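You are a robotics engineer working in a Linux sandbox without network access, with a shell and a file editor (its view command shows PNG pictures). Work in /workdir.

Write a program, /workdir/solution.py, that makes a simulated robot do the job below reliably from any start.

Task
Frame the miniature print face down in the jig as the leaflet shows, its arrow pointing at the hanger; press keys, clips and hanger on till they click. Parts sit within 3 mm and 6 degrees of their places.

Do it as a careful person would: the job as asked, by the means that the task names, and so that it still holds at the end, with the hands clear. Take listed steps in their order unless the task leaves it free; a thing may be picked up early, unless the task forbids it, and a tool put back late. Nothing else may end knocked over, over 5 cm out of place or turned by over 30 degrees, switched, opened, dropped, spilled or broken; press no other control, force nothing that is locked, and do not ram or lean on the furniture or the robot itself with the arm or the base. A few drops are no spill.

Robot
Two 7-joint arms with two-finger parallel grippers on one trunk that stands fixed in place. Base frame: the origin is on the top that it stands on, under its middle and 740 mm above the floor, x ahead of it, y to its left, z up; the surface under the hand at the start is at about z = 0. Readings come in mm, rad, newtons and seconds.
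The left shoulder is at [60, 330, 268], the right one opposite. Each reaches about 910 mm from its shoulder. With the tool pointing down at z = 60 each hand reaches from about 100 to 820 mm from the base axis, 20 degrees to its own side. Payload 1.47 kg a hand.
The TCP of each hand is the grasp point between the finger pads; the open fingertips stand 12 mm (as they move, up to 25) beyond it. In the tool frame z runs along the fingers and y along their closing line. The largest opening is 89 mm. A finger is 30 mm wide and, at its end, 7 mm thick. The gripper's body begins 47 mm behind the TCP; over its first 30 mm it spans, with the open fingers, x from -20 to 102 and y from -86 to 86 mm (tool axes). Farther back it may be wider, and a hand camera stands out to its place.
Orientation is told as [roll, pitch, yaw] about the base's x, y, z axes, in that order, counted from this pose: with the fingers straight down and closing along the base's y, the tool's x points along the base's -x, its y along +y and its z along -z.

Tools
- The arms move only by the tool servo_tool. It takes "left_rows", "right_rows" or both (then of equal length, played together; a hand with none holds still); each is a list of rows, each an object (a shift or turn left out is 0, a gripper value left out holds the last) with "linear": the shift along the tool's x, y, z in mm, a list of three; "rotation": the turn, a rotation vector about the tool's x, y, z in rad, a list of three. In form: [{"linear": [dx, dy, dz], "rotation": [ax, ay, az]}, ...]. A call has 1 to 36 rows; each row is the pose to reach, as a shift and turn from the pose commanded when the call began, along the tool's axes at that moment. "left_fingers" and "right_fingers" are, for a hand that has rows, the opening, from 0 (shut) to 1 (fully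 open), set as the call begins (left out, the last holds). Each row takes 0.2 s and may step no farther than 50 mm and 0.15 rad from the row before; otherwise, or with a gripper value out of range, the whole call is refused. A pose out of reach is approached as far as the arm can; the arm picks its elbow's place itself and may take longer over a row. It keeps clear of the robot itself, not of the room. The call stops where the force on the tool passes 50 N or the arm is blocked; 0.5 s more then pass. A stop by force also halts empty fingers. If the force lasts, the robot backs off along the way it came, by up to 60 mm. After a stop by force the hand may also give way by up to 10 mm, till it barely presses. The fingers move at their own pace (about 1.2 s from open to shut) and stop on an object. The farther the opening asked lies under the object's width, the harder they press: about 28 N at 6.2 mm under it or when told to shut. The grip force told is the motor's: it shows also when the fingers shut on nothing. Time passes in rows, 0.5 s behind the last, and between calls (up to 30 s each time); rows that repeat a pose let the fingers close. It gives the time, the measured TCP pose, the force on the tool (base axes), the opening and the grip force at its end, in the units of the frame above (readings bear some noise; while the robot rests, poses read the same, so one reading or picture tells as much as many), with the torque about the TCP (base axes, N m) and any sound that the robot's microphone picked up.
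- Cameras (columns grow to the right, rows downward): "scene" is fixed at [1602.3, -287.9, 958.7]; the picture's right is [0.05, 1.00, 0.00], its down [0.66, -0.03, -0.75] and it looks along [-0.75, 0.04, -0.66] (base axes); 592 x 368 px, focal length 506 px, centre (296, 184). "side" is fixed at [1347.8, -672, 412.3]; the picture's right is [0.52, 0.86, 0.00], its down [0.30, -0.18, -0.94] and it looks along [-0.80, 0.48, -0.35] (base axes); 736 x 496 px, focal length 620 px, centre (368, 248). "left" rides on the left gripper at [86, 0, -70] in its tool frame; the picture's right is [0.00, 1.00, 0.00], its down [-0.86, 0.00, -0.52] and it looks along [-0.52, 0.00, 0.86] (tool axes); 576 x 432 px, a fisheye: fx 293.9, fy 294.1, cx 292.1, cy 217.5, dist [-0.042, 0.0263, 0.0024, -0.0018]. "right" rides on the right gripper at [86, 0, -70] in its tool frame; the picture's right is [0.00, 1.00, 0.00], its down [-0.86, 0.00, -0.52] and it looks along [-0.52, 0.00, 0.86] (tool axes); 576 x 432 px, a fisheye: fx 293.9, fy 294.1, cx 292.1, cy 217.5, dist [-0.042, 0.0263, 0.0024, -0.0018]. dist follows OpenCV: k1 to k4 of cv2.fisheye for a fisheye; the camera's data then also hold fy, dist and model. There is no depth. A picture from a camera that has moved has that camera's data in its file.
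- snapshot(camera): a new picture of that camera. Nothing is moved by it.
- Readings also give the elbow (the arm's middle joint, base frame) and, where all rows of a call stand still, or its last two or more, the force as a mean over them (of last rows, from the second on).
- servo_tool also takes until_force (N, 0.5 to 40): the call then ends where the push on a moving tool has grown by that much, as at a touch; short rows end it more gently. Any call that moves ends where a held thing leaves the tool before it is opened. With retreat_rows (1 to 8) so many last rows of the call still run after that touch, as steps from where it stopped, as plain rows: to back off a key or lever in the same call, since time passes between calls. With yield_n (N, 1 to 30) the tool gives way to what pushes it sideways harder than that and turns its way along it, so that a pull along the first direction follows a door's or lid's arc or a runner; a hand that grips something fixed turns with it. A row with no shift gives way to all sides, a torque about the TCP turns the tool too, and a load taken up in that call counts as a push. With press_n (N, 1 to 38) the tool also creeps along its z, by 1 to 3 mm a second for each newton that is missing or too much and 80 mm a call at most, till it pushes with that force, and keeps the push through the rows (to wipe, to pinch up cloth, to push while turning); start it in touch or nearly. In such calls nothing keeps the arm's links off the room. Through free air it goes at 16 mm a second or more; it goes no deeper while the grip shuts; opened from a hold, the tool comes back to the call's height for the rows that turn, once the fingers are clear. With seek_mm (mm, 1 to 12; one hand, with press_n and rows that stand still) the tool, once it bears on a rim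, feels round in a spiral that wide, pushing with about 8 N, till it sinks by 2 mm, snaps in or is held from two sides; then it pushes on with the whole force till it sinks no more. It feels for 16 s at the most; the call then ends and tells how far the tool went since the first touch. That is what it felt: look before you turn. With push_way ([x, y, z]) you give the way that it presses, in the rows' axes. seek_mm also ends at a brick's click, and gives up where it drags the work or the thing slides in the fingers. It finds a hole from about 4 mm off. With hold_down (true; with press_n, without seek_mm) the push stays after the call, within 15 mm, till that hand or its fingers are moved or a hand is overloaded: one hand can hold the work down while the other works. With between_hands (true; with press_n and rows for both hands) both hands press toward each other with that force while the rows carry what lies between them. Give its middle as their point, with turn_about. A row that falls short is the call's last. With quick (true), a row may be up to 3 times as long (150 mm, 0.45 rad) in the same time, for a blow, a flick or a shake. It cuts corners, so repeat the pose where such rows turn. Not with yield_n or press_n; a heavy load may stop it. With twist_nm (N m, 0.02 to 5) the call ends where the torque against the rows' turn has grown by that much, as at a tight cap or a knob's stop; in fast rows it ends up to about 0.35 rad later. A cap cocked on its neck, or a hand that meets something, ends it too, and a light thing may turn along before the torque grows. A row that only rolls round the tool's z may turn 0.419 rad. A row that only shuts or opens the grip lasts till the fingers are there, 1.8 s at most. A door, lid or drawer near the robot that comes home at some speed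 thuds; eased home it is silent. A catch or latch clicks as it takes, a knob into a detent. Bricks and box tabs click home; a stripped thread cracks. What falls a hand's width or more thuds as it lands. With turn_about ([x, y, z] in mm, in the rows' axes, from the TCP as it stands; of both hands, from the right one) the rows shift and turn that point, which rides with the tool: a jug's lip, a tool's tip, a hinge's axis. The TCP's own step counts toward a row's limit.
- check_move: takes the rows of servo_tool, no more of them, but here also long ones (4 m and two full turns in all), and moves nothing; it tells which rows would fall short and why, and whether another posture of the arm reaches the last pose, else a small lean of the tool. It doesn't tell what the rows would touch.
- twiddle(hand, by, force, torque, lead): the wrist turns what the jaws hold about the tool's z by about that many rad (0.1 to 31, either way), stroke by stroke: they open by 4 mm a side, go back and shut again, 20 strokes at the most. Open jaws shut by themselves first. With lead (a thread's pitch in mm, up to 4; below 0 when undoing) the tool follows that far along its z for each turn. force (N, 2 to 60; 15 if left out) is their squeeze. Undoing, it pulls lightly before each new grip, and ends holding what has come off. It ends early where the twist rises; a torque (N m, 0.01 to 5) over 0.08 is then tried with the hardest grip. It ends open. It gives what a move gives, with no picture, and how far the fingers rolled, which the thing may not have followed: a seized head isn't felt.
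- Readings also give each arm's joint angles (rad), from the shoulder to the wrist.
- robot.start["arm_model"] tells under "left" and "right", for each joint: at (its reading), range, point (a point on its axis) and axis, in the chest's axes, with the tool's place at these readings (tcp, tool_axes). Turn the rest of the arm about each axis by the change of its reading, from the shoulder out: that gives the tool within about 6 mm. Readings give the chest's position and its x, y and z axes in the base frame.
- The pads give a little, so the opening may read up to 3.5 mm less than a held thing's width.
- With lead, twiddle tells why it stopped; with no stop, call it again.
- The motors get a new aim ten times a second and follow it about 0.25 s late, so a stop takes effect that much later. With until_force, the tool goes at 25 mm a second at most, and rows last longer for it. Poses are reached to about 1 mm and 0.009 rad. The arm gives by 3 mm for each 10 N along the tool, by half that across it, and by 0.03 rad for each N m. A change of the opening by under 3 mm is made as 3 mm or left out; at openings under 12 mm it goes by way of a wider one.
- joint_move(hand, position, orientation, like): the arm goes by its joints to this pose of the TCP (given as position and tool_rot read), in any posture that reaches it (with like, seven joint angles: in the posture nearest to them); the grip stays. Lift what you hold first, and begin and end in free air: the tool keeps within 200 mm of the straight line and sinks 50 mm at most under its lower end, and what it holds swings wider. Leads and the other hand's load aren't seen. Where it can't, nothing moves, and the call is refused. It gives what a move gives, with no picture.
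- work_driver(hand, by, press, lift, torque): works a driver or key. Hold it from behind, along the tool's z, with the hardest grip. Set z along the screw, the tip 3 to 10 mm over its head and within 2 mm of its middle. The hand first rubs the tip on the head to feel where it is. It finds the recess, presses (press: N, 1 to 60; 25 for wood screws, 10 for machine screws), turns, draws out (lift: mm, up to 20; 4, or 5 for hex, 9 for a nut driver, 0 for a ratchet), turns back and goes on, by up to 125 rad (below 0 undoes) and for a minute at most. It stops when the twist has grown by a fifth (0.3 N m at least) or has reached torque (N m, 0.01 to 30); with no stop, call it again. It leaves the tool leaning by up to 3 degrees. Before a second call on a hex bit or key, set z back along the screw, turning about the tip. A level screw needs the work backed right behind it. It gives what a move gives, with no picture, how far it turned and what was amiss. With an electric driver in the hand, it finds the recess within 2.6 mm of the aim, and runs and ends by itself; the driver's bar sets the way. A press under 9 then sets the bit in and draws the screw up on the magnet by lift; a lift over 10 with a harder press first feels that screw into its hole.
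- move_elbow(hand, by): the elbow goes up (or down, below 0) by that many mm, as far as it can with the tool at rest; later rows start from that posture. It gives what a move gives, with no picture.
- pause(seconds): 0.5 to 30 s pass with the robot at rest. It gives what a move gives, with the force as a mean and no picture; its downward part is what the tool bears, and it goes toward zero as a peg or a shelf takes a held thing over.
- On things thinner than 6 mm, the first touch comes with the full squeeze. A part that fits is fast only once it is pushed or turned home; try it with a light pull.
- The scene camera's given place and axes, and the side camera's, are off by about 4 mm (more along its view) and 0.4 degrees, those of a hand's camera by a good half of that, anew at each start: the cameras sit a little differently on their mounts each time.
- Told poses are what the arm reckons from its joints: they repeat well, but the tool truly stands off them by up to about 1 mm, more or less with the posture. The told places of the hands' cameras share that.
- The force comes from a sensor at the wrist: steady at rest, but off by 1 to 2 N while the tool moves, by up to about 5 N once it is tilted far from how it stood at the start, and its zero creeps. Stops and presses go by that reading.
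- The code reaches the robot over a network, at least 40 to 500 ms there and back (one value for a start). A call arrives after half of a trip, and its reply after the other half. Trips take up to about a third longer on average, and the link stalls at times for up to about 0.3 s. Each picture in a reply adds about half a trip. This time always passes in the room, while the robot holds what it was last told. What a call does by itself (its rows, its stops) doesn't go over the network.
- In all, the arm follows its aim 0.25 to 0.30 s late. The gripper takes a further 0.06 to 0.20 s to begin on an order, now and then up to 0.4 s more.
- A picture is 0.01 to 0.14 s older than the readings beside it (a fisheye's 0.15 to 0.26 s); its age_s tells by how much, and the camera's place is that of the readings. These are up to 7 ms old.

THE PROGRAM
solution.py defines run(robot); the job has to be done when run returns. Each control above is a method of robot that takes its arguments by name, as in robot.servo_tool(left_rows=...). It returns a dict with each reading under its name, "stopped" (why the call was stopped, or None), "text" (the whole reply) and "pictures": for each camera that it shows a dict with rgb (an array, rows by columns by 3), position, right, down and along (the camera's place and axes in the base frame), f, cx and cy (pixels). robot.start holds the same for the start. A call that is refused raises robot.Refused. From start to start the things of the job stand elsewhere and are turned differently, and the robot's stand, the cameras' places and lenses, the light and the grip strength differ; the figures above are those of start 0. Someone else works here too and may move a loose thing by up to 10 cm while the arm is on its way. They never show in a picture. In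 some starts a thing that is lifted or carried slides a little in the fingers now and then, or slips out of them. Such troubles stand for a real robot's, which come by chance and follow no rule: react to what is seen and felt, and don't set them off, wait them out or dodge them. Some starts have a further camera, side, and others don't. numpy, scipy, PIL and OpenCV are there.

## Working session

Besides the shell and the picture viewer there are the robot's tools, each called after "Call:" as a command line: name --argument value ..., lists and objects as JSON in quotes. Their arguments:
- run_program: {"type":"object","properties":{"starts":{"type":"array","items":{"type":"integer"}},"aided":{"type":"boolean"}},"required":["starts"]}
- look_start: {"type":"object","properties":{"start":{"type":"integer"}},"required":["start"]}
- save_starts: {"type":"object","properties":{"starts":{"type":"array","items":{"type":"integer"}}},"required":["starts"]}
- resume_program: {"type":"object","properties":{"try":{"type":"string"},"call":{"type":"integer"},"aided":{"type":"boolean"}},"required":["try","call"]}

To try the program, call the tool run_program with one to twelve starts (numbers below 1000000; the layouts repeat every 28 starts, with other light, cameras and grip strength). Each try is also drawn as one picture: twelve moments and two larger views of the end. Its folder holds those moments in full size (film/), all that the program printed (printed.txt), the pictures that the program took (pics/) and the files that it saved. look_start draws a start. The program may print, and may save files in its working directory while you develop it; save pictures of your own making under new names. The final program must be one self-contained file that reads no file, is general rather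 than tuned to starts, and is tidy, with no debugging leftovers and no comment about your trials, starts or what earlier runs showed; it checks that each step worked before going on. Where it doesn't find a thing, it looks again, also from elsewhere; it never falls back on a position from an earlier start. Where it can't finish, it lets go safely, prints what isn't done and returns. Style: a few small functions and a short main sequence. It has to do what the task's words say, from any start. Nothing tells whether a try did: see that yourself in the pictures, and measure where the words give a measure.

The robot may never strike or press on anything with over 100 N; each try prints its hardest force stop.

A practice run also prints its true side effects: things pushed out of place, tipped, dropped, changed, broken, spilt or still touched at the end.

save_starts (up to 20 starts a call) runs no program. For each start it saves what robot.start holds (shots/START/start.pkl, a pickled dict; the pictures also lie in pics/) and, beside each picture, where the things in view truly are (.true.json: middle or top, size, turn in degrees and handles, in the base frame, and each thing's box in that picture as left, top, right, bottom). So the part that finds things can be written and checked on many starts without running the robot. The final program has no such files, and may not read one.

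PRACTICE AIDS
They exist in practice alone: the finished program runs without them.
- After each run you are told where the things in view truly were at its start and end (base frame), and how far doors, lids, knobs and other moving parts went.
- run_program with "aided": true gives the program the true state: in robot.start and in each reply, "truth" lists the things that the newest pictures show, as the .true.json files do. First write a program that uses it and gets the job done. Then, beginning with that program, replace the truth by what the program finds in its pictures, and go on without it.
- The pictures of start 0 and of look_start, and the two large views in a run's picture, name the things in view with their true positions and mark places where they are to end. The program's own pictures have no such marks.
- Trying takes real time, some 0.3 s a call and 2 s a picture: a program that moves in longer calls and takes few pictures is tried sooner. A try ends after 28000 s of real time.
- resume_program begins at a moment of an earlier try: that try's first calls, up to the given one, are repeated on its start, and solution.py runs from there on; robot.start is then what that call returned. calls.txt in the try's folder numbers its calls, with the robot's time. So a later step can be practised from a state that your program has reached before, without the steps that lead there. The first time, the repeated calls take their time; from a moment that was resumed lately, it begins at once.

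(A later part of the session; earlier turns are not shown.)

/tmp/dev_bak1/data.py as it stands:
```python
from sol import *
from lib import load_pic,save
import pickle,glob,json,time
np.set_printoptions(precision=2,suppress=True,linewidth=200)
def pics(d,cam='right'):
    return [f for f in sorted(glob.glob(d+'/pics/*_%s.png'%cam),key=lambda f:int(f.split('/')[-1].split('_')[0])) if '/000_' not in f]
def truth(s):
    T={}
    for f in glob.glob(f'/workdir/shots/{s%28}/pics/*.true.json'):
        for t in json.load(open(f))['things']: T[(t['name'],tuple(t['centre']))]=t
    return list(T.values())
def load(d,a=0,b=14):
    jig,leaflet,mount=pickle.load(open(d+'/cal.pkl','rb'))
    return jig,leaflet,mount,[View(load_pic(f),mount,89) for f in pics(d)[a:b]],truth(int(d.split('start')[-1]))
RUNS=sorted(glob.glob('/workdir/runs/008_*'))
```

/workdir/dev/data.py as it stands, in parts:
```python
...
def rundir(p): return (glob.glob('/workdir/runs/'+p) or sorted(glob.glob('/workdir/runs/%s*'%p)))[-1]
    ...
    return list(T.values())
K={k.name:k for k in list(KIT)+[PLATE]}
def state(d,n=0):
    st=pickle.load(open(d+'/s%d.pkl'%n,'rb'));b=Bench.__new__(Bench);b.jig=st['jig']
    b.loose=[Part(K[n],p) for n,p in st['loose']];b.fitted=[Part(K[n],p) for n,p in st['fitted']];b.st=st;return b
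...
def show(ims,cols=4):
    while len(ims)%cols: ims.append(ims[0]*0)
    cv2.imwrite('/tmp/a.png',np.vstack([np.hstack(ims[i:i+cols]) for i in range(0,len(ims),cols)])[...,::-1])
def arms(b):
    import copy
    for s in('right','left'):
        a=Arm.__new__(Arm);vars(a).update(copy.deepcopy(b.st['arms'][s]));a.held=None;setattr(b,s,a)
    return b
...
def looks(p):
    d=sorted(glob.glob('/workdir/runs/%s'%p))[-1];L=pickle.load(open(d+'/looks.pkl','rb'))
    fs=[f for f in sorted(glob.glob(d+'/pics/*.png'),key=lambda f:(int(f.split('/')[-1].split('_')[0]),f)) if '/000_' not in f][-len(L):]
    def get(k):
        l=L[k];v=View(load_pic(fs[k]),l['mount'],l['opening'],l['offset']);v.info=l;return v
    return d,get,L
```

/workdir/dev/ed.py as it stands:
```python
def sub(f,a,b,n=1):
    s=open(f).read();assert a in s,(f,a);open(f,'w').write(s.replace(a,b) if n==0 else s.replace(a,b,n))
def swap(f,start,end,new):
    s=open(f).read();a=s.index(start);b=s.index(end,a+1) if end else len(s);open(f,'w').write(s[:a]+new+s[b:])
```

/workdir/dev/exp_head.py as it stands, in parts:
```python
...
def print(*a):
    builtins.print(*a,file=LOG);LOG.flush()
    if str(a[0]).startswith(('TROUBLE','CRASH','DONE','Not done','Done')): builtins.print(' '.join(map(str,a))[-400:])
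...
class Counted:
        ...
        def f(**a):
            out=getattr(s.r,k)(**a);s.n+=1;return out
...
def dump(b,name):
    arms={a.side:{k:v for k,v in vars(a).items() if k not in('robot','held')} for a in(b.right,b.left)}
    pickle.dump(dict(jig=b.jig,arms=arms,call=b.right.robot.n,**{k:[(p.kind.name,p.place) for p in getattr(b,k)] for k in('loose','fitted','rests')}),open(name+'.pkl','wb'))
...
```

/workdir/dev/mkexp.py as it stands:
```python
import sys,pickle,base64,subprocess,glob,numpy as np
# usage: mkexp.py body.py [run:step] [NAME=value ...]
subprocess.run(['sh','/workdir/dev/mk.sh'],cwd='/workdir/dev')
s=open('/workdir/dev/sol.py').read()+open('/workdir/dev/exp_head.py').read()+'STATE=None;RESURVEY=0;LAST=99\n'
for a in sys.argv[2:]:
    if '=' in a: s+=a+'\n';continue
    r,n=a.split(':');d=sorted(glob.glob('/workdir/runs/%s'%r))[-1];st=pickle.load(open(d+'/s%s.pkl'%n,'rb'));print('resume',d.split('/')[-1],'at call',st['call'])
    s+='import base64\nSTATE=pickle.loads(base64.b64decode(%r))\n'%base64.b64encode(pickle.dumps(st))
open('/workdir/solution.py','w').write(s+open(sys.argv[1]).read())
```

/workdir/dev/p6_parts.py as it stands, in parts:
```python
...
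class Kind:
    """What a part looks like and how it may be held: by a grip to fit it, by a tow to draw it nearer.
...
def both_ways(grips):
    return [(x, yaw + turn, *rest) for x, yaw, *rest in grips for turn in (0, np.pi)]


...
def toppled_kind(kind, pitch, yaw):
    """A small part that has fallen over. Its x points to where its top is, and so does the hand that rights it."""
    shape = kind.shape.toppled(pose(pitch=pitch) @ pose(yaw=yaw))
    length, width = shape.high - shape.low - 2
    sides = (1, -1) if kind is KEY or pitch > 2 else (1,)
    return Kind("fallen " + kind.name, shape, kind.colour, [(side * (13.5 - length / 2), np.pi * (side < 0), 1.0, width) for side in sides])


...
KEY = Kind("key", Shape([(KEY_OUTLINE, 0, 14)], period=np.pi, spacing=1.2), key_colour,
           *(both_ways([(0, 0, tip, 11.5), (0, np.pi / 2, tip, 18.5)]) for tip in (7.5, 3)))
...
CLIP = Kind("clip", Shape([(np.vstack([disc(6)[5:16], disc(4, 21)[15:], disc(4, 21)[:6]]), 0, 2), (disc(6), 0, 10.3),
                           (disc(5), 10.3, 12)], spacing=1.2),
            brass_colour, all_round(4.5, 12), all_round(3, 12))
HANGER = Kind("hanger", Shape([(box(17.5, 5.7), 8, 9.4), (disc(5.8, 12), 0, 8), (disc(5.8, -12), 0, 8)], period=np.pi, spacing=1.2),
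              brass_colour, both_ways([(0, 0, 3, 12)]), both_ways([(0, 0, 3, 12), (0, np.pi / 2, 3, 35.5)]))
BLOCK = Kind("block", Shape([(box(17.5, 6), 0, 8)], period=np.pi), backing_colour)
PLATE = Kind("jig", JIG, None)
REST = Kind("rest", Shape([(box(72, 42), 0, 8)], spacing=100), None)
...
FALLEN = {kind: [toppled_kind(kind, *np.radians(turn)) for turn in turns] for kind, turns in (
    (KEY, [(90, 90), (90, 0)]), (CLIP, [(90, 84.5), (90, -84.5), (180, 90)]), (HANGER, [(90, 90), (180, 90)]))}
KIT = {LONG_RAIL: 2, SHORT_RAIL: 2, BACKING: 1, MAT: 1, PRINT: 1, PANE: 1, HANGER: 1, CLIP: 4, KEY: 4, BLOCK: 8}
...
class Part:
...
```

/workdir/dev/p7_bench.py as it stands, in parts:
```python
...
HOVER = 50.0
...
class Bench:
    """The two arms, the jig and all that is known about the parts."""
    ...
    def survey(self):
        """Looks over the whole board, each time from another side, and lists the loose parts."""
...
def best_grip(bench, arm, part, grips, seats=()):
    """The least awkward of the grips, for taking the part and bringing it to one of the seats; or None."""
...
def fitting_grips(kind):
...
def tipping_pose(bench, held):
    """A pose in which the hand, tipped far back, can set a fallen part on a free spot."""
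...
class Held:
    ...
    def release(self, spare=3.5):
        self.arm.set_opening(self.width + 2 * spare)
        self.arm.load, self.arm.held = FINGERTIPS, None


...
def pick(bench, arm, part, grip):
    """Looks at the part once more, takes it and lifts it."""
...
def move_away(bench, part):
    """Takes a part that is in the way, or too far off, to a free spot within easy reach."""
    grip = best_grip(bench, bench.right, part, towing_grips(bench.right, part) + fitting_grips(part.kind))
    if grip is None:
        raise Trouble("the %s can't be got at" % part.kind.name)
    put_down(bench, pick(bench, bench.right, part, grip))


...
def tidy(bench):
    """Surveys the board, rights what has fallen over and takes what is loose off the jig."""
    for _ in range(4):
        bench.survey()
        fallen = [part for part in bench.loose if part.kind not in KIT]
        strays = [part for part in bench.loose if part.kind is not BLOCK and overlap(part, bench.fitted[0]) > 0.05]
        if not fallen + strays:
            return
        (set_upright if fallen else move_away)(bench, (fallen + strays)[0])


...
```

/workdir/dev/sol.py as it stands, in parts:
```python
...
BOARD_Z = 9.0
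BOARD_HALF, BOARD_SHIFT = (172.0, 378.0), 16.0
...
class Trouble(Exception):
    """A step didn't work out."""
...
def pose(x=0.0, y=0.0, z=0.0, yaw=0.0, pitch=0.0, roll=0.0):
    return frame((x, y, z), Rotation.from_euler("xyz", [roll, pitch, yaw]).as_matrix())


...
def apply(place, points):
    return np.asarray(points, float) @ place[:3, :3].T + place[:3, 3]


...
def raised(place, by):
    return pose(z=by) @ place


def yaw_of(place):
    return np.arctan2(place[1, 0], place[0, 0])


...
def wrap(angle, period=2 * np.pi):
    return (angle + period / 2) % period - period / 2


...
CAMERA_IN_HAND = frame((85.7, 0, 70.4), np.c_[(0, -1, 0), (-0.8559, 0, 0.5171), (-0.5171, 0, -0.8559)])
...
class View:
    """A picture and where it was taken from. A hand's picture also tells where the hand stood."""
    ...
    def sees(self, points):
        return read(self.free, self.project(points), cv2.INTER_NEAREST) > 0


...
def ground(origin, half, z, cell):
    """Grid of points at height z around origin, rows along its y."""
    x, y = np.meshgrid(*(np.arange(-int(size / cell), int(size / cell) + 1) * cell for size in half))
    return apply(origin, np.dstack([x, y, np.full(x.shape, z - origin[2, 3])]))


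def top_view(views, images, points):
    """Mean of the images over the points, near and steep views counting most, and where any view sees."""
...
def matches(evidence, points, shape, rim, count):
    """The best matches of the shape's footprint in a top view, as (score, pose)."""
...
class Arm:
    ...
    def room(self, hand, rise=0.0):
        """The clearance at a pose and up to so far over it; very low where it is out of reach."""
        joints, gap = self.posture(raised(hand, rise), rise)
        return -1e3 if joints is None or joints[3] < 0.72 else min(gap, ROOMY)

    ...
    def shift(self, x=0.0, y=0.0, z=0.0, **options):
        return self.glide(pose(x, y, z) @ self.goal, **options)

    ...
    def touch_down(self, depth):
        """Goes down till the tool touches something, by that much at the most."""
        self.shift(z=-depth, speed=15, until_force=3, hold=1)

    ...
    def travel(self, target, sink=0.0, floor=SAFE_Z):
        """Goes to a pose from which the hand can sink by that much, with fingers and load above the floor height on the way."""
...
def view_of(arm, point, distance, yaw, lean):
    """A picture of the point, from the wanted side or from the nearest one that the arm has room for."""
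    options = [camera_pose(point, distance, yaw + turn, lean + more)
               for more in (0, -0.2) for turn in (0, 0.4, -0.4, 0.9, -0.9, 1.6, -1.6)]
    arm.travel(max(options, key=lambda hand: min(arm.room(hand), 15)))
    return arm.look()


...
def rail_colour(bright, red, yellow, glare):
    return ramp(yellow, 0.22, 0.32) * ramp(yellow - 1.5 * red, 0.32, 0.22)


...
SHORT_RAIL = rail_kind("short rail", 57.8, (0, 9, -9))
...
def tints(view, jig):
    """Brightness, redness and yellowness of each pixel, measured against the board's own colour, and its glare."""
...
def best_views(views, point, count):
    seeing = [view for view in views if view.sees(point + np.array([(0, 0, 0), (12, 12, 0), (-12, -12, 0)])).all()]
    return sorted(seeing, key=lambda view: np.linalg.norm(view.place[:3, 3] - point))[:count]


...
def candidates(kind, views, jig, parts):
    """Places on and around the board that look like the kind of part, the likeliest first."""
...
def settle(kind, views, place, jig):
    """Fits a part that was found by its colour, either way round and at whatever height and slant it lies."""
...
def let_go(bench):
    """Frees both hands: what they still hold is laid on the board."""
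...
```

```bash
cd /workdir/dev && cat > /tmp/e.py <<'E'
import sys;sys.path.insert(0,'/workdir/dev')
from ed import *
sub('p6_parts.py','''    return Kind("fallen " + kind.name, shape, kind.colour, [(side * (13.5 - length / 2), np.pi * (side < 0), 1.0, width) for side in sides])''',
'''    return Kind("fallen " + kind.name, shape, kind.colour, [(side * (13.5 - length / 2), np.pi * (side < 0), 1.0, width) for side in sides],
                both_ways([(0, 0, 1.0, width)] + [(x, 0, 1.0, width) for x in (-10, 10)] + [(0, np.pi / 2, 1.0, length)]))''')
sub('p7_bench.py','''    if grip is None:
        raise Trouble("the %s can't be got at" % part.kind.name)
    held = pick(bench, arm, part, grip)
    arm.travel(raised(tipping_pose''','''    if grip is None:
        return move_away(bench, part)
    held = pick(bench, arm, part, grip)
    arm.travel(raised(tipping_pose''')
sub('p7_bench.py','''    for _ in range(4):
        bench.survey()
        fallen''','''    for _ in range(6):
        bench.survey()
        fallen''')
sub('data.py',"K={k.name:k for k in list(KIT)+[PLATE]}","K={k.name:k for k in list(KIT)+[PLATE]+sum(FALLEN.values(),[])}")
E
python3 /tmp/e.py
cat > e_topple.py <<'E'
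def topple(b,kind,yaw,drop=0):
    a=b.right
    gs=[g for g in fitting_grips(kind) if abs(wrap(yaw_of(g.hand)-yaw,np.pi))<.1]
    ps=[(best_grip(b,a,p,gs),p) for p in b.loose if p.kind is kind]
    ps=[x for x in ps if x[0]]
    if not ps: print('none',kind.name);return
    g,p=min(ps,key=lambda x:x[0].cost)
    h=pick(b,a,p,g);t=tipping_pose(b,h)
    a.travel(raised(t,25+drop),25)
    if not drop: a.touch_down(24)
    h.release(6);a.shift(z=HOVER)
    b.rests.append(Part(REST,pose(*t[:2,3],9)))
    print('toppled',kind.name,t[:3,3])
def run(robot):
    robot=Counted(robot)
    b=Bench(robot);b.survey()
    v=int(abs(robot.start['right_position'][0])*10)%2
    try:
        for kind,yaw,drop in [[(KEY,0,0),(CLIP,np.pi/2,0),(HANGER,0,30)],[(KEY,np.pi/2,0),(CLIP,0,20),(HANGER,0,0)]][v]:
            try: topple(b,kind,yaw,drop)
            except Trouble as t: print('TROUBLE',t);let_go(b);b.survey()
        b.rests=[];dump(b,'s1')
        for _ in range(3):
            try: tidy(b);break
            except Trouble as t: print('TROUBLE',t);let_go(b)
        dump(b,'s99')
    except Exception as e: print('CRASH',traceback.format_exc())
    print('DONE',' '.join(p.kind.name for p in b.loose if p.kind is not BLOCK))
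E
python3 mkexp.py e_topple.py
```

```text
(no output)
```

Call:
run_program --starts '[0,3,5,6]'

```text
start 0: the program ran to its end; ended at 460 s after 265 calls; force stops 0; side effects: none; picture: runs/027_start0/film.png
truly, at the start (base frame, mm): short frame rail middle [723.0, -551.0, 21.0], turned 32.0 degrees; long frame rail middle [737.0, -387.0, 21.0], turned 135.0 degrees; short frame rail middle [229.0, -56.0, 21.0], turned 86.0 degrees; long frame rail middle [537.0, -100.0, 21.0], turned -137.0 degrees; clear pane middle [580.0, -424.0, 18.0], turned 135.0 degrees; window mat middle [647.0, -491.0, 18.0], turned 135.0 degrees; miniature print middle [368.0, -212.0, 18.0], turned 135.0 degrees; backing board middle [361.0, -148.0, 24.0], turned -12.0 degrees; butterfly key middle [588.0, -131.0, 16.0], turned 119.0 degrees; butterfly key middle [828.0, -474.0, 16.0], turned -94.0 degrees; butterfly key middle [701.0, -193.0, 16.0], turned -72.0 degrees; butterfly key middle [507.0, 1.0, 16.0], turned 148.0 degrees; brass clip middle [783.0, -315.0, 15.0], turned -110.0 degrees; brass clip middle [893.0, -426.0, 15.0], turned -105.0 degrees; brass clip middle [333.0, 40.0, 15.0], turned 127.0 degrees; brass clip middle [435.0, 22.0, 15.0], turned 108.0 degrees
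truly, at the end (base frame, mm): short frame rail middle [723.0, -551.0, 21.0], turned 32.0 degrees; long frame rail middle [737.0, -387.0, 21.0], turned 135.0 degrees; short frame rail middle [229.0, -55.0, 21.0], turned 86.0 degrees; long frame rail middle [537.0, -100.0, 21.0], turned -137.0 degrees; clear pane middle [580.0, -424.0, 18.0], turned 135.0 degrees; window mat middle [647.0, -491.0, 18.0], turned 135.0 degrees; miniature print middle [368.0, -212.0, 18.0], turned 135.0 degrees; backing board middle [361.0, -148.0, 24.0], turned -12.0 degrees; butterfly key middle [588.0, -131.0, 16.0], turned 119.0 degrees; butterfly key middle [828.0, -474.0, 16.0], turned -94.0 degrees; butterfly key middle [701.0, -193.0, 16.0], turned -72.0 degrees; butterfly key middle [495.0, -38.0, 16.0], turned 44.0 degrees; brass clip middle [783.0, -315.0, 15.0], turned -110.0 degrees; brass clip middle [893.0, -426.0, 15.0], turned -105.0 degrees; brass clip middle [371.0, 48.0, 15.0], turned -40.0 degrees; brass clip middle [440.0, -57.0, 15.0], turned 107.0 degrees
TROUBLE no free spot for the hanger
DONE long rail long rail short rail backing mat print pane hanger clip clip clip clip key key key key

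start 3: the program ran to its end; ended at 462 s after 226 calls; force stops 0; side effects: none; picture: runs/027_start3/film.png
truly, at the start (base frame, mm): short frame rail middle [763.0, -536.0, 21.0], turned -66.0 degrees; long frame rail middle [737.0, -387.0, 21.0], turned 135.0 degrees; short frame rail middle [216.0, -62.0, 21.0], turned 62.0 degrees; long frame rail middle [405.0, -55.0, 21.0], turned 135.0 degrees; clear pane middle [580.0, -424.0, 18.0], turned 135.0 degrees; window mat middle [647.0, -491.0, 18.0], turned 135.0 degrees; miniature print middle [368.0, -212.0, 18.0], turned 135.0 degrees; backing board middle [327.0, -167.0, 24.0], turned -162.0 degrees; butterfly key middle [683.0, -566.0, 16.0], turned 84.0 degrees; butterfly key middle [876.0, -437.0, 16.0], turned 97.0 degrees; butterfly key middle [460.0, 2.0, 16.0], turned 19.0 degrees; butterfly key middle [670.0, -181.0, 16.0], turned -9.0 degrees; brass clip middle [693.0, -407.0, 15.0], turned -178.0 degrees; brass clip middle [799.0, -342.0, 15.0], turned -84.0 degrees; brass clip middle [392.0, -111.0, 15.0], turned -89.0 degrees; brass clip middle [440.0, 80.0, 15.0], turned -137.0 degrees
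truly, at the end (base frame, mm): short frame rail middle [763.0, -536.0, 21.0], turned -66.0 degrees; long frame rail middle [737.0, -387.0, 21.0], turned 135.0 degrees; short frame rail middle [216.0, -62.0, 21.0], turned 62.0 degrees; long frame rail middle [405.0, -55.0, 21.0], turned 135.0 degrees; clear pane middle [580.0, -424.0, 18.0], turned 135.0 degrees; window mat middle [647.0, -491.0, 18.0], turned 135.0 degrees; miniature print middle [368.0, -212.0, 18.0], turned 135.0 degrees; backing board middle [327.0, -167.0, 24.0], turned -162.0 degrees; butterfly key middle [683.0, -566.0, 16.0], turned 84.0 degrees; butterfly key middle [876.0, -437.0, 16.0], turned 97.0 degrees; butterfly key middle [456.0, 4.0, 16.0], turned 20.0 degrees; butterfly key middle [670.0, -181.0, 16.0], turned -9.0 degrees; brass clip middle [693.0, -407.0, 15.0], turned -178.0 degrees; brass clip middle [799.0, -342.0, 15.0], turned -84.0 degrees; brass clip middle [392.0, -111.0, 15.0], turned -89.0 degrees; brass clip middle [515.0, -13.0, 15.0], turned -137.0 degrees
TROUBLE no free spot for the key
TROUBLE no free spot for the clip
TROUBLE no free spot for the hanger
DONE long rail long rail short rail short rail backing mat print pane hanger clip clip clip clip key key key key

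start 5: the program ran to its end; ended at 418 s after 226 calls; force stops 0; side effects: none; picture: runs/027_start5/film.png
truly, at the start (base frame, mm): short frame rail middle [744.0, -571.0, 21.0], turned 161.0 degrees; long frame rail middle [737.0, -387.0, 21.0], turned 135.0 degrees; short frame rail middle [243.0, -104.0, 21.0], turned 32.0 degrees; long frame rail middle [405.0, -55.0, 21.0], turned 135.0 degrees; clear pane middle [580.0, -424.0, 18.0], turned 135.0 degrees; window mat middle [647.0, -491.0, 18.0], turned 135.0 degrees; miniature print middle [368.0, -212.0, 18.0], turned 135.0 degrees; backing board middle [318.0, -167.0, 23.0], turned -11.0 degrees; butterfly key middle [530.0, -106.0, 16.0], turned 143.0 degrees; butterfly key middle [742.0, -331.0, 16.0], turned 53.0 degrees; butterfly key middle [646.0, -122.0, 16.0], turned 162.0 degrees; butterfly key middle [664.0, -203.0, 16.0], turned -159.0 degrees; brass clip middle [679.0, -157.0, 15.0], turned 20.0 degrees; brass clip middle [795.0, -317.0, 15.0], turned 112.0 degrees; brass clip middle [471.0, -30.0, 15.0], turned 12.0 degrees; brass clip middle [437.0, 8.0, 15.0], turned -127.0 degrees
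truly, at the end (base frame, mm): short frame rail middle [744.0, -571.0, 21.0], turned 161.0 degrees; long frame rail middle [737.0, -387.0, 21.0], turned 135.0 degrees; short frame rail middle [243.0, -104.0, 21.0], turned 32.0 degrees; long frame rail middle [405.0, -55.0, 21.0], turned 135.0 degrees; clear pane middle [580.0, -424.0, 18.0], turned 135.0 degrees; window mat middle [647.0, -491.0, 18.0], turned 135.0 degrees; miniature print middle [368.0, -212.0, 18.0], turned 135.0 degrees; backing board middle [318.0, -167.0, 23.0], turned -11.0 degrees; butterfly key middle [520.0, -102.0, 16.0], turned 143.0 degrees; butterfly key middle [742.0, -331.0, 16.0], turned 53.0 degrees; butterfly key middle [646.0, -122.0, 16.0], turned 162.0 degrees; butterfly key middle [664.0, -203.0, 16.0], turned -159.0 degrees; brass clip middle [679.0, -157.0, 15.0], turned 20.0 degrees; brass clip middle [795.0, -317.0, 15.0], turned 112.0 degrees; brass clip middle [471.0, -30.0, 15.0], turned 12.0 degrees; brass clip middle [422.0, 20.0, 15.0], turned -127.0 degrees
TROUBLE no free spot for the key
TROUBLE no free spot for the clip
TROUBLE no free spot for the hanger
DONE long rail long rail short rail short rail backing mat print pane hanger clip clip clip clip key key key key

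start 6: the program ran to its end; ended at 418 s after 200 calls; force stops 0; side effects: none; picture: runs/027_start6/film.png
truly, at the start (base frame, mm): short frame rail middle [689.0, -537.0, 21.0], turned -132.0 degrees; long frame rail middle [715.0, -397.0, 21.0], turned 119.0 degrees; short frame rail middle [255.0, -21.0, 21.0], turned 125.0 degrees; long frame rail middle [405.0, -55.0, 21.0], turned 135.0 degrees; clear pane middle [580.0, -424.0, 18.0], turned 135.0 degrees; window mat middle [647.0, -491.0, 18.0], turned 135.0 degrees; miniature print middle [368.0, -212.0, 18.0], turned 135.0 degrees; backing board middle [381.0, -187.0, 25.0], turned 132.0 degrees; butterfly key middle [694.0, -281.0, 16.0], turned -62.0 degrees; butterfly key middle [595.0, -109.0, 16.0], turned 151.0 degrees; butterfly key middle [499.0, -20.0, 16.0], turned -47.0 degrees; butterfly key middle [217.0, -81.0, 16.0], turned 117.0 degrees; brass clip middle [749.0, -568.0, 15.0], turned -108.0 degrees; brass clip middle [879.0, -382.0, 15.0], turned 48.0 degrees; brass clip middle [464.0, 4.0, 15.0], turned 135.0 degrees; brass clip middle [332.0, 47.0, 15.0], turned 129.0 degrees
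truly, at the end (base frame, mm): short frame rail middle [689.0, -537.0, 21.0], turned -132.0 degrees; long frame rail middle [715.0, -397.0, 21.0], turned 119.0 degrees; short frame rail middle [255.0, -21.0, 21.0], turned 125.0 degrees; long frame rail middle [405.0, -55.0, 21.0], turned 135.0 degrees; clear pane middle [580.0, -424.0, 18.0], turned 135.0 degrees; window mat middle [647.0, -491.0, 18.0], turned 135.0 degrees; miniature print middle [368.0, -212.0, 18.0], turned 135.0 degrees; backing board middle [381.0, -187.0, 25.0], turned 132.0 degrees; butterfly key middle [694.0, -281.0, 16.0], turned -62.0 degrees; butterfly key middle [595.0, -109.0, 16.0], turned 151.0 degrees; butterfly key middle [508.0, -27.0, 16.0], turned -47.0 degrees; butterfly key middle [217.0, -81.0, 16.0], turned 117.0 degrees; brass clip middle [749.0, -568.0, 15.0], turned -108.0 degrees; brass clip middle [879.0, -382.0, 15.0], turned 48.0 degrees; brass clip middle [460.0, 9.0, 15.0], turned 135.0 degrees; brass clip middle [332.0, 47.0, 15.0], turned 129.0 degrees
TROUBLE no free spot for the key
TROUBLE no free spot for the clip
DONE long rail long rail short rail short rail backing mat pane hanger clip clip clip clip key key key key
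```

```bash
cd /workdir/runs && grep -v '#' 027_start0/log.txt | cut -c1-220; echo; grep survey 027_start[356]/log.txt | cut -c1-330; echo; grep -v '#' 027_start6/log.txt | grep -E 'examine|toppled|tipped|TROUBLE'| cut -c1-220
```

```text
survey long rai:0.60 long rai:0.49 short ra:0.56 short ra:0.54 backing:0.58 mat:0.74 print:0.35 pane:0.51 hanger:0.73 clip:0.67 clip:0.67 clip:0.67 clip:0.57 key:0.62 key:0.52 key:0.50 key:0.44 block:0.60
  pick key support 1.00 [ 0.01  0.24  0.07 -0.  ] cost 4.7 tilt 0.0 width 18 twist 0.0
  grip 18.7 20.0 [-0.04  0.13  0.15] twist -0.002
  held  1.00 [ 0.28 -0.45 -0.14 -0.65  0.   -0.03] 1.00 [ 0.24 -0.49 -0.14 -0.94  0.   -0.06]
toppled key [482.26 -59.    33.56]
  pick clip support 0.91 [-0.05  0.12  0.01 -0.  ] cost 0.0 tilt 0.0 width 12 twist 0.059
  grip 12.5 20.0 [-0.51 -0.06 -0.11] twist 0.065
  held  0.82 [-0.2  -0.2  -0.01  0.    0.04  0.4 ] 0.83 [-0.16 -0.2  -0.17  0.   -0.65  0.41]
  refused it found no way there; nothing moved [ 0.83  0.05  0.1   2.13 -0.01  0.95 -2.85] [ 0.88  0.18  0.    2.9  -0.   -1.06  0.  ]
toppled clip [350.2   22.91  33.52]
  pick hanger support 0.93 [-0.35 -0.15  0.06  0.01] cost 0.0 tilt 0.0 width 12 twist 0.059
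  grip 12.0 18.0 [-0.15 -0.25 -0.06] twist 0.031
  held  0.97 [ 0.11 -0.1   0.11  0.    0.14  0.1 ] 0.97 [ 0.1  -0.09  0.11  0.    0.18  0.09]
TROUBLE no free spot for the hanger
  put down [151. -15.] 0.26384449092064344
  examine [369.79  47.2    9.  ] clip:0.79 fallen clip:0.40 fallen clip:0.41 fallen clip:0.48
  examine [500.95 -59.71   9.  ] key:0.46 fallen key:0.81 fallen key:0.34
survey long rai:0.60 long rai:0.55 short ra:0.53 backing:0.54 mat:0.76 print:0.34 pane:0.54 hanger:0.64 clip:0.65 clip:0.79 clip:0.59 clip:0.58 key:0.56 key:0.55 key:0.49 fallen k:0.81 block:0.72
  examine [439.77 -57.3    9.  ] clip:0.82 fallen clip:0.35 fallen clip:0.38 fallen clip:0.49
  examine [501.52 -59.94   9.  ] key:0.46 fallen key:0.82 fallen key:0.34
survey long rai:0.58 long rai:0.56 short ra:0.53 short ra:0.49 backing:0.60 mat:0.77 print:0.36 pane:0.55 hanger:0.72 clip:0.66 clip:0.82 clip:0.60 clip:0.57 key:0.58 key:0.49 key:0.49 fallen k:0.82 block:0.60
  pick fallen key support 0.90 [-0.08 -0.1   0.07  0.01] cost 0.8 tilt 0.0 width 18 twist 0.045
  grip 18.7 28.7 [-0.14 -0.09  0.7 ] twist 0.009
  held  0.65 [-0.38 -0.02 -0.12  0.   -0.54 -0.04] 0.66 [-0.31 -0.13 -0.29  0.   -2.11  0.07]
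  refused it found no way there; nothing moved [ 0.53  0.24  0.03  2.01 -0.01  0.89 -2.54] [ 0.84  0.14  0.    2.44 -1.95  0.82  2.57]
   !! ['the right forearm leant on something, up to 19 N']
  tipped [482.3 -38.4  38. ] [ 0.58  0.97  0.47  2.21  0.95 -1.42 -0.26] 8.954698783188448
  examine [494.88 -38.36   9.  ] key:0.94 fallen key:0.46 fallen key:0.35
survey long rai:0.60 long rai:0.57 short ra:0.52 backing:0.59 mat:0.77 print:0.34 pane:0.60 hanger:0.70 clip:0.62 clip:0.61 clip:0.59 clip:0.57 key:0.61 key:0.59 key:0.94 key:0.54 block:0.63
DONE long rail long rail short rail backing mat print pane hanger clip clip clip clip key key key key

027_start3/log.txt:survey long rai:0.60 long rai:0.59 short ra:0.58 short ra:0.56 backing:0.50 mat:0.76 print:0.33 pane:0.49 hanger:0.44 clip:0.62 clip:0.61 clip:0.54 clip:0.51 key:0.58 key:0.57 key:0.55 key:0.49 block:0.54 block:0.37
027_start3/log.txt:survey long rai:0.63 long rai:0.60 short ra:0.59 short ra:0.53 backing:0.50 mat:0.78 print:0.30 pane:0.48 hanger:0.58 clip:0.57 clip:0.56 clip:0.52 clip:0.51 key:0.51 key:0.48 key:0.47 key:0.45 block:0.68 block:0.32
027_start3/log.txt:survey long rai:0.62 long rai:0.56 short ra:0.53 short ra:0.52 backing:0.50 mat:0.73 print:0.32 pane:0.47 hanger:0.70 clip:0.63 clip:0.56 clip:0.56 clip:0.52 key:0.54 key:0.53 key:0.51 key:0.47 block:0.55 block:0.36
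027_start3/log.txt:survey long rai:0.68 long rai:0.58 short ra:0.52 short ra:0.49 backing:0.51 mat:0.79 print:0.35 pane:0.51 hanger:0.66 clip:0.62 clip:0.60 clip:0.58 clip:0.46 key:0.59 key:0.52 key:0.46 key:0.42 block:0.62 block:0.34
027_start3/log.txt:survey long rai:0.61 long rai:0.61 short ra:0.57 short ra:0.56 backing:0.50 mat:0.76 print:0.31 pane:0.50 hanger:0.56 clip:0.63 clip:0.61 clip:0.56 clip:0.48 key:0.56 key:0.55 key:0.55 key:0.50 block:0.55 block:0.37
027_start5/log.txt:survey long rai:0.65 long rai:0.57 short ra:0.60 short ra:0.57 backing:0.63 mat:0.83 print:0.46 pane:0.47 hanger:0.59 clip:0.62 clip:0.59 clip:0.56 clip:0.52 key:0.58 key:0.55 key:0.53 key:0.47 block:0.64
027_start5/log.txt:survey long rai:0.63 long rai:0.58 short ra:0.52 short ra:0.45 backing:0.64 mat:0.76 print:0.44 pane:0.48 hanger:0.61 clip:0.60 clip:0.56 clip:0.45 clip:0.40 key:0.54 key:0.49 key:0.47 key:0.46 block:0.68
027_start5/log.txt:survey long rai:0.62 long rai:0.60 short ra:0.59 short ra:0.54 backing:0.65 mat:0.82 print:0.45 pane:0.48 hanger:0.62 clip:0.66 clip:0.51 clip:0.49 clip:0.48 key:0.56 key:0.49 key:0.46 key:0.45 block:0.61
027_start5/log.txt:survey long rai:0.62 long rai:0.50 short ra:0.54 short ra:0.53 backing:0.64 mat:0.81 print:0.48 pane:0.50 hanger:0.41 clip:0.63 clip:0.61 clip:0.55 clip:0.48 key:0.54 key:0.49 key:0.49 key:0.44 block:0.62
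027_start5/log.txt:survey long rai:0.66 long rai:0.59 short ra:0.61 short ra:0.56 backing:0.61 mat:0.82 print:0.46 pane:0.48 hanger:0.70 clip:0.60 clip:0.56 clip:0.52 clip:0.47 key:0.56 key:0.55 key:0.54 key:0.48 block:0.62
027_start6/log.txt:survey long rai:0.60 long rai:0.56 short ra:0.59 short ra:0.53 backing:0.60 mat:0.72 pane:0.51 hanger:0.75 clip:0.64 clip:0.56 clip:0.56 clip:0.56 key:0.58 key:0.57 key:0.55 key:0.39 block:0.67 block:0.61
027_start6/log.txt:survey long rai:0.63 long rai:0.57 short ra:0.52 short ra:0.51 backing:0.58 mat:0.73 pane:0.47 hanger:0.60 clip:0.64 clip:0.54 clip:0.53 clip:0.52 key:0.53 key:0.50 key:0.45 key:0.37 block:0.69 block:0.59
027_start6/log.txt:survey long rai:0.65 long rai:0.53 short ra:0.59 short ra:0.53 backing:0.60 mat:0.75 pane:0.45 hanger:0.61 clip:0.68 clip:0.57 clip:0.57 clip:0.56 key:0.53 key:0.49 key:0.45 key:0.38 block:0.70 block:0.57
027_start6/log.txt:survey long rai:0.67 long rai:0.57 short ra:0.57 short ra:0.48 backing:0.55 mat:0.80 pane:0.52 hanger:0.82 clip:0.59 clip:0.59 clip:0.58 clip:0.42 key:0.59 key:0.52 key:0.51 key:0.45 block:0.59 block:0.58

TROUBLE no free spot for the key
TROUBLE no free spot for the clip
toppled hanger [315.59 -65.36  33.52]
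  examine [316.94 -28.07   9.  ] hanger:0.82 fallen hanger:0.49 fallen hanger:0.52
```

```bash
cd /workdir/dev && grep -n -E '#|survey' ../runs/027_start0/log.txt | awk '{print $2}' | tr '\n' ' '; cat > t.py <<'E'
from data import *
d,get,L=looks('027_start0');b=arms(state(d,1))
for a,z in ((4,14),(20,30)):
    vs=[get(k) for k in range(a,z)]
    print([round(p.score,2) for p in candidates(SHORT_RAIL,vs,b.jig,b.fitted)])
    pt=np.array([229,-56,21.])
    print([int(v.sees(pt[None])[0]) for v in vs],[np.round(v.place[:3,3]).tolist() for v in vs[:4]])
    ims=[cv2.resize(v.rgb.astype(np.uint8),None,fx=.8,fy=.8) for v in vs[1:5]]
show(ims,2)
E
python3 t.py
```

```text
#0 #1 #2 #3 #4 #5 #6 #7 #8 #9 #10 #11 #12 #13 long #14 #15 #16 #17 #18 #19 #20 #21 #22 #23 #24 #25 #26 #27 #28 #29 #30 #31 #32 #33 #34 #35 long #36 #37 #38 #39 #40 #41 #42 #43 #44 #45 #46 #47 #48 #49 #50 #51 long #52 #53 #54 #55 #56 #57 #58 #59 #60 #61 #62 #63 #64 #65 #66 long [np.float32(0.56), np.float32(0.54), np.float32(0.39), np.float32(0.38), np.float32(0.35), np.float32(0.33), np.float32(0.23)]
[0, 1, 1, 1, 0, 0, 0, 0, 0, 0] [[485.0, -287.0, 257.0], [386.0, -189.0, 258.0], [287.0, -90.0, 258.0], [393.0, 17.0, 258.0]]
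[np.float32(0.53), np.float32(0.4), np.float32(0.4), np.float32(0.37), np.float32(0.35), np.float32(0.08), np.float32(0.08)]
[1, 1, 1, 1, 0, 0, 0, 0, 0, 0] [[490.0, -244.0, 258.0], [392.0, -145.0, 258.0], [293.0, -47.0, 258.0], [398.0, 60.0, 258.0]]
```

View /tmp/a.png

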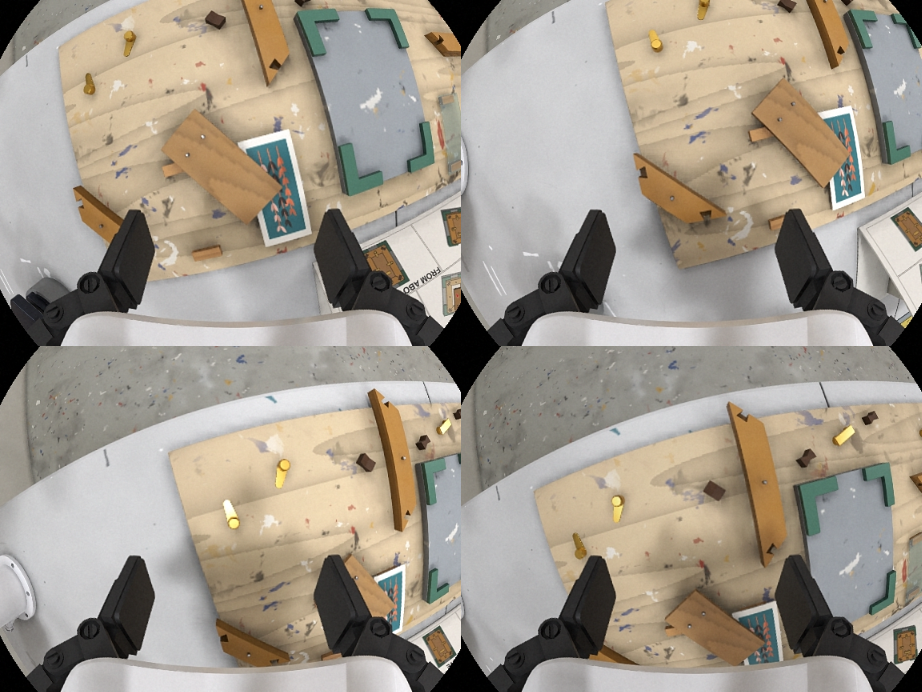

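```bash
cd /workdir/dev && cat > t.py <<'E'
from data import *
d,get,L=looks('027_start0');b=arms(state(d,1))
vs=[get(k) for k in range(20,30)]
kind=SHORT_RAIL;jig=b.jig;shape=kind.shape
points = ground(jig @ pose(BOARD_SHIFT), np.add(BOARD_HALF, 50), BOARD_Z, 2.0)
ev=top_view(vs, [kind.colour(*tints(view, jig)) for view in vs], points + (0,0,.55*shape.height))[0]
for s,p in matches(ev,points,shape,5,7):
    nb=best_views(vs,p[:3,3],4);f=settle(kind,nb,p,jig)
    print(round(s,2),p[:3,3],round(yaw_of(p)*57.3),len(nb),round(f.support,2),f.place[:3,3],round(yaw_of(f.place)*57.3))
cv2.imwrite('/tmp/a.png',np.uint8(ev*255).T)
E
python3 t.py
```

```text
0.59 [ 766.42 -410.06    9.  ] 136 4 0.68 [ 761.47 -408.64    9.  ] 135
0.54 [228.44 -57.4    9.  ] -99 3 0.97 [230.84 -56.11   9.  ] 86
0.53 [ 712.59 -356.41    9.  ] 136 4 0.75 [ 715.15 -362.39    9.  ] 135
0.51 [560.8 -72.4   9. ] -137 4 0.73 [558.77 -76.19   9.  ] -137
0.47 [ 703.03 -561.49    9.  ] -113 2 0.32 [ 712.36 -560.89    9.  ] 66
0.46 [ 739.76 -538.8     9.  ] 165 3 0.34 [ 735.16 -540.81    9.  ] 168
0.45 [ 507.15 -123.4     9.  ] -137 4 0.77 [ 510.85 -120.5     9.  ] -137
```

View /tmp/a.png

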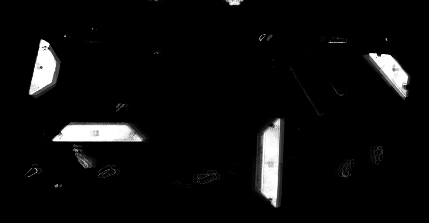

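```bash
cd /workdir/dev && cat > t.py <<'E'
from data import *
import sol
d,get,L=looks('027_start0');lens=dict(L[0]['lens'])
def fake(arm):
    def travel(h,*a): arm.h=h;arm.rooms.append(arm.room(h))
    def look():
        c=arm.h@CAMERA_IN_HAND
        return View(dict(lens,rgb=np.zeros((432,576,3),np.uint8),position=c[:3,3],right=c[:3,0],down=c[:3,1],along=c[:3,2]),CAMERA_IN_HAND,89)
    arm.travel,arm.look,arm.rooms=travel,look,[]
def sv(arm,jig,turn,back):
    spots = [(-50, y) for y in (50, 190, 330)] + [(100, y) for y in (330, 190, 50, -100, -250)] + [(-50, -250), (-50, -100)]
    return [view_of(arm, apply(jig, (x, y, 0))-back*pose(yaw=yaw_of(jig) - np.pi / 2 + turn)[:3,0], 250, yaw_of(jig) - np.pi / 2 + turn, 0.15) for x, y in spots]
ims=[]
for s in (0,5,11):
    b=arms(state(rundir('024_start%d'%s),0));fake(b.right)
    pts=ground(b.jig @ pose(BOARD_SHIFT), np.add(BOARD_HALF, 30), 20, 4.0)
    for turn in (0,0.6,-0.6,1.3,-1.3,3.14):
        b.right.rooms=[]
        vs=sv(b.right,b.jig,turn,0)
        n=sum(v.sees(pts)*(np.linalg.norm(v.place[:3,3]-pts,axis=2)<420) for v in vs)
        print(s,turn,'0: %.3f  <2: %.3f'%((n==0).mean(),(n<2).mean()),np.round(min(b.right.rooms)))
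        ims.append(np.pad(np.uint8(np.minimum(n,3)*80)[...,None].repeat(3,2),((4,4),(4,4),(0,0)),constant_values=128))
show(ims,9)
E
python3 t.py
```

```text
0 0 0: 0.000  <2: 0.009 25.0
0 0.6 0: 0.000  <2: 0.031 25.0
0 -0.6 0: 0.001  <2: 0.030 25.0
0 1.3 0: 0.000  <2: 0.040 25.0
0 -1.3 0: 0.000  <2: 0.021 25.0
0 3.14 0: 0.010  <2: 0.063 25.0
5 0 0: 0.000  <2: 0.009 15.0
5 0.6 0: 0.000  <2: 0.031 15.0
5 -0.6 0: 0.000  <2: 0.008 15.0
5 1.3 0: 0.000  <2: 0.030 15.0
5 -1.3 0: 0.000  <2: 0.025 15.0
5 3.14 0: 0.015  <2: 0.078 10.0
11 0 0: 0.000  <2: 0.009 18.0
11 0.6 0: 0.000  <2: 0.031 20.0
11 -0.6 0: 0.000  <2: 0.008 15.0
11 1.3 0: 0.000  <2: 0.040 16.0
11 -1.3 0: 0.000  <2: 0.022 19.0
11 3.14 0: 0.014  <2: 0.072 22.0
```

View /tmp/a.png

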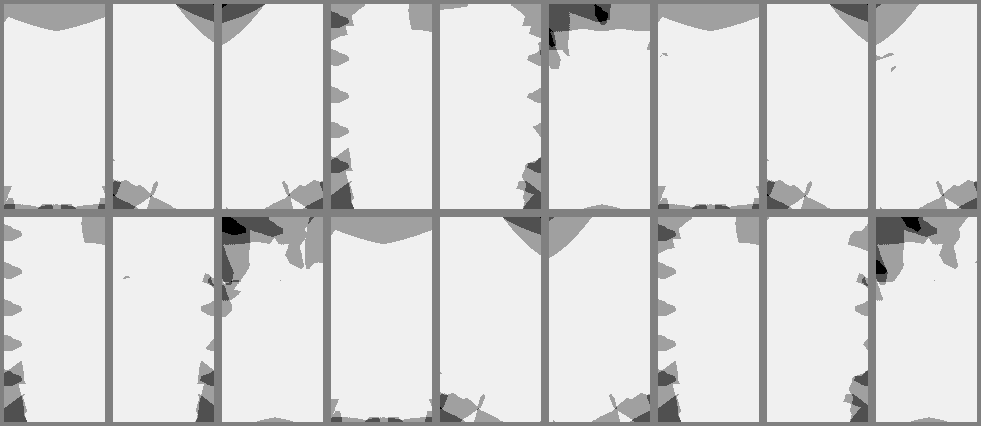

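```bash
cd /workdir/dev && cat > t.py <<'E'
from data import *
d,get,L=looks('027_start0');b=arms(state(d,1))
ims=[]
for k in (27,28,29):
    v=get(k);ims.append(cv2.resize(np.uint8(v.rgb*(.5+.5*v.free[...,None])),None,fx=.7,fy=.7))
for k in (27,28,29):
    v=get(k);ims.append(cv2.resize(np.uint8(255*rail_colour(*tints(v,b.jig)))[...,None].repeat(3,2),None,fx=.7,fy=.7))
show(ims,3)
E
python3 t.py
```

```text
(no output)
```

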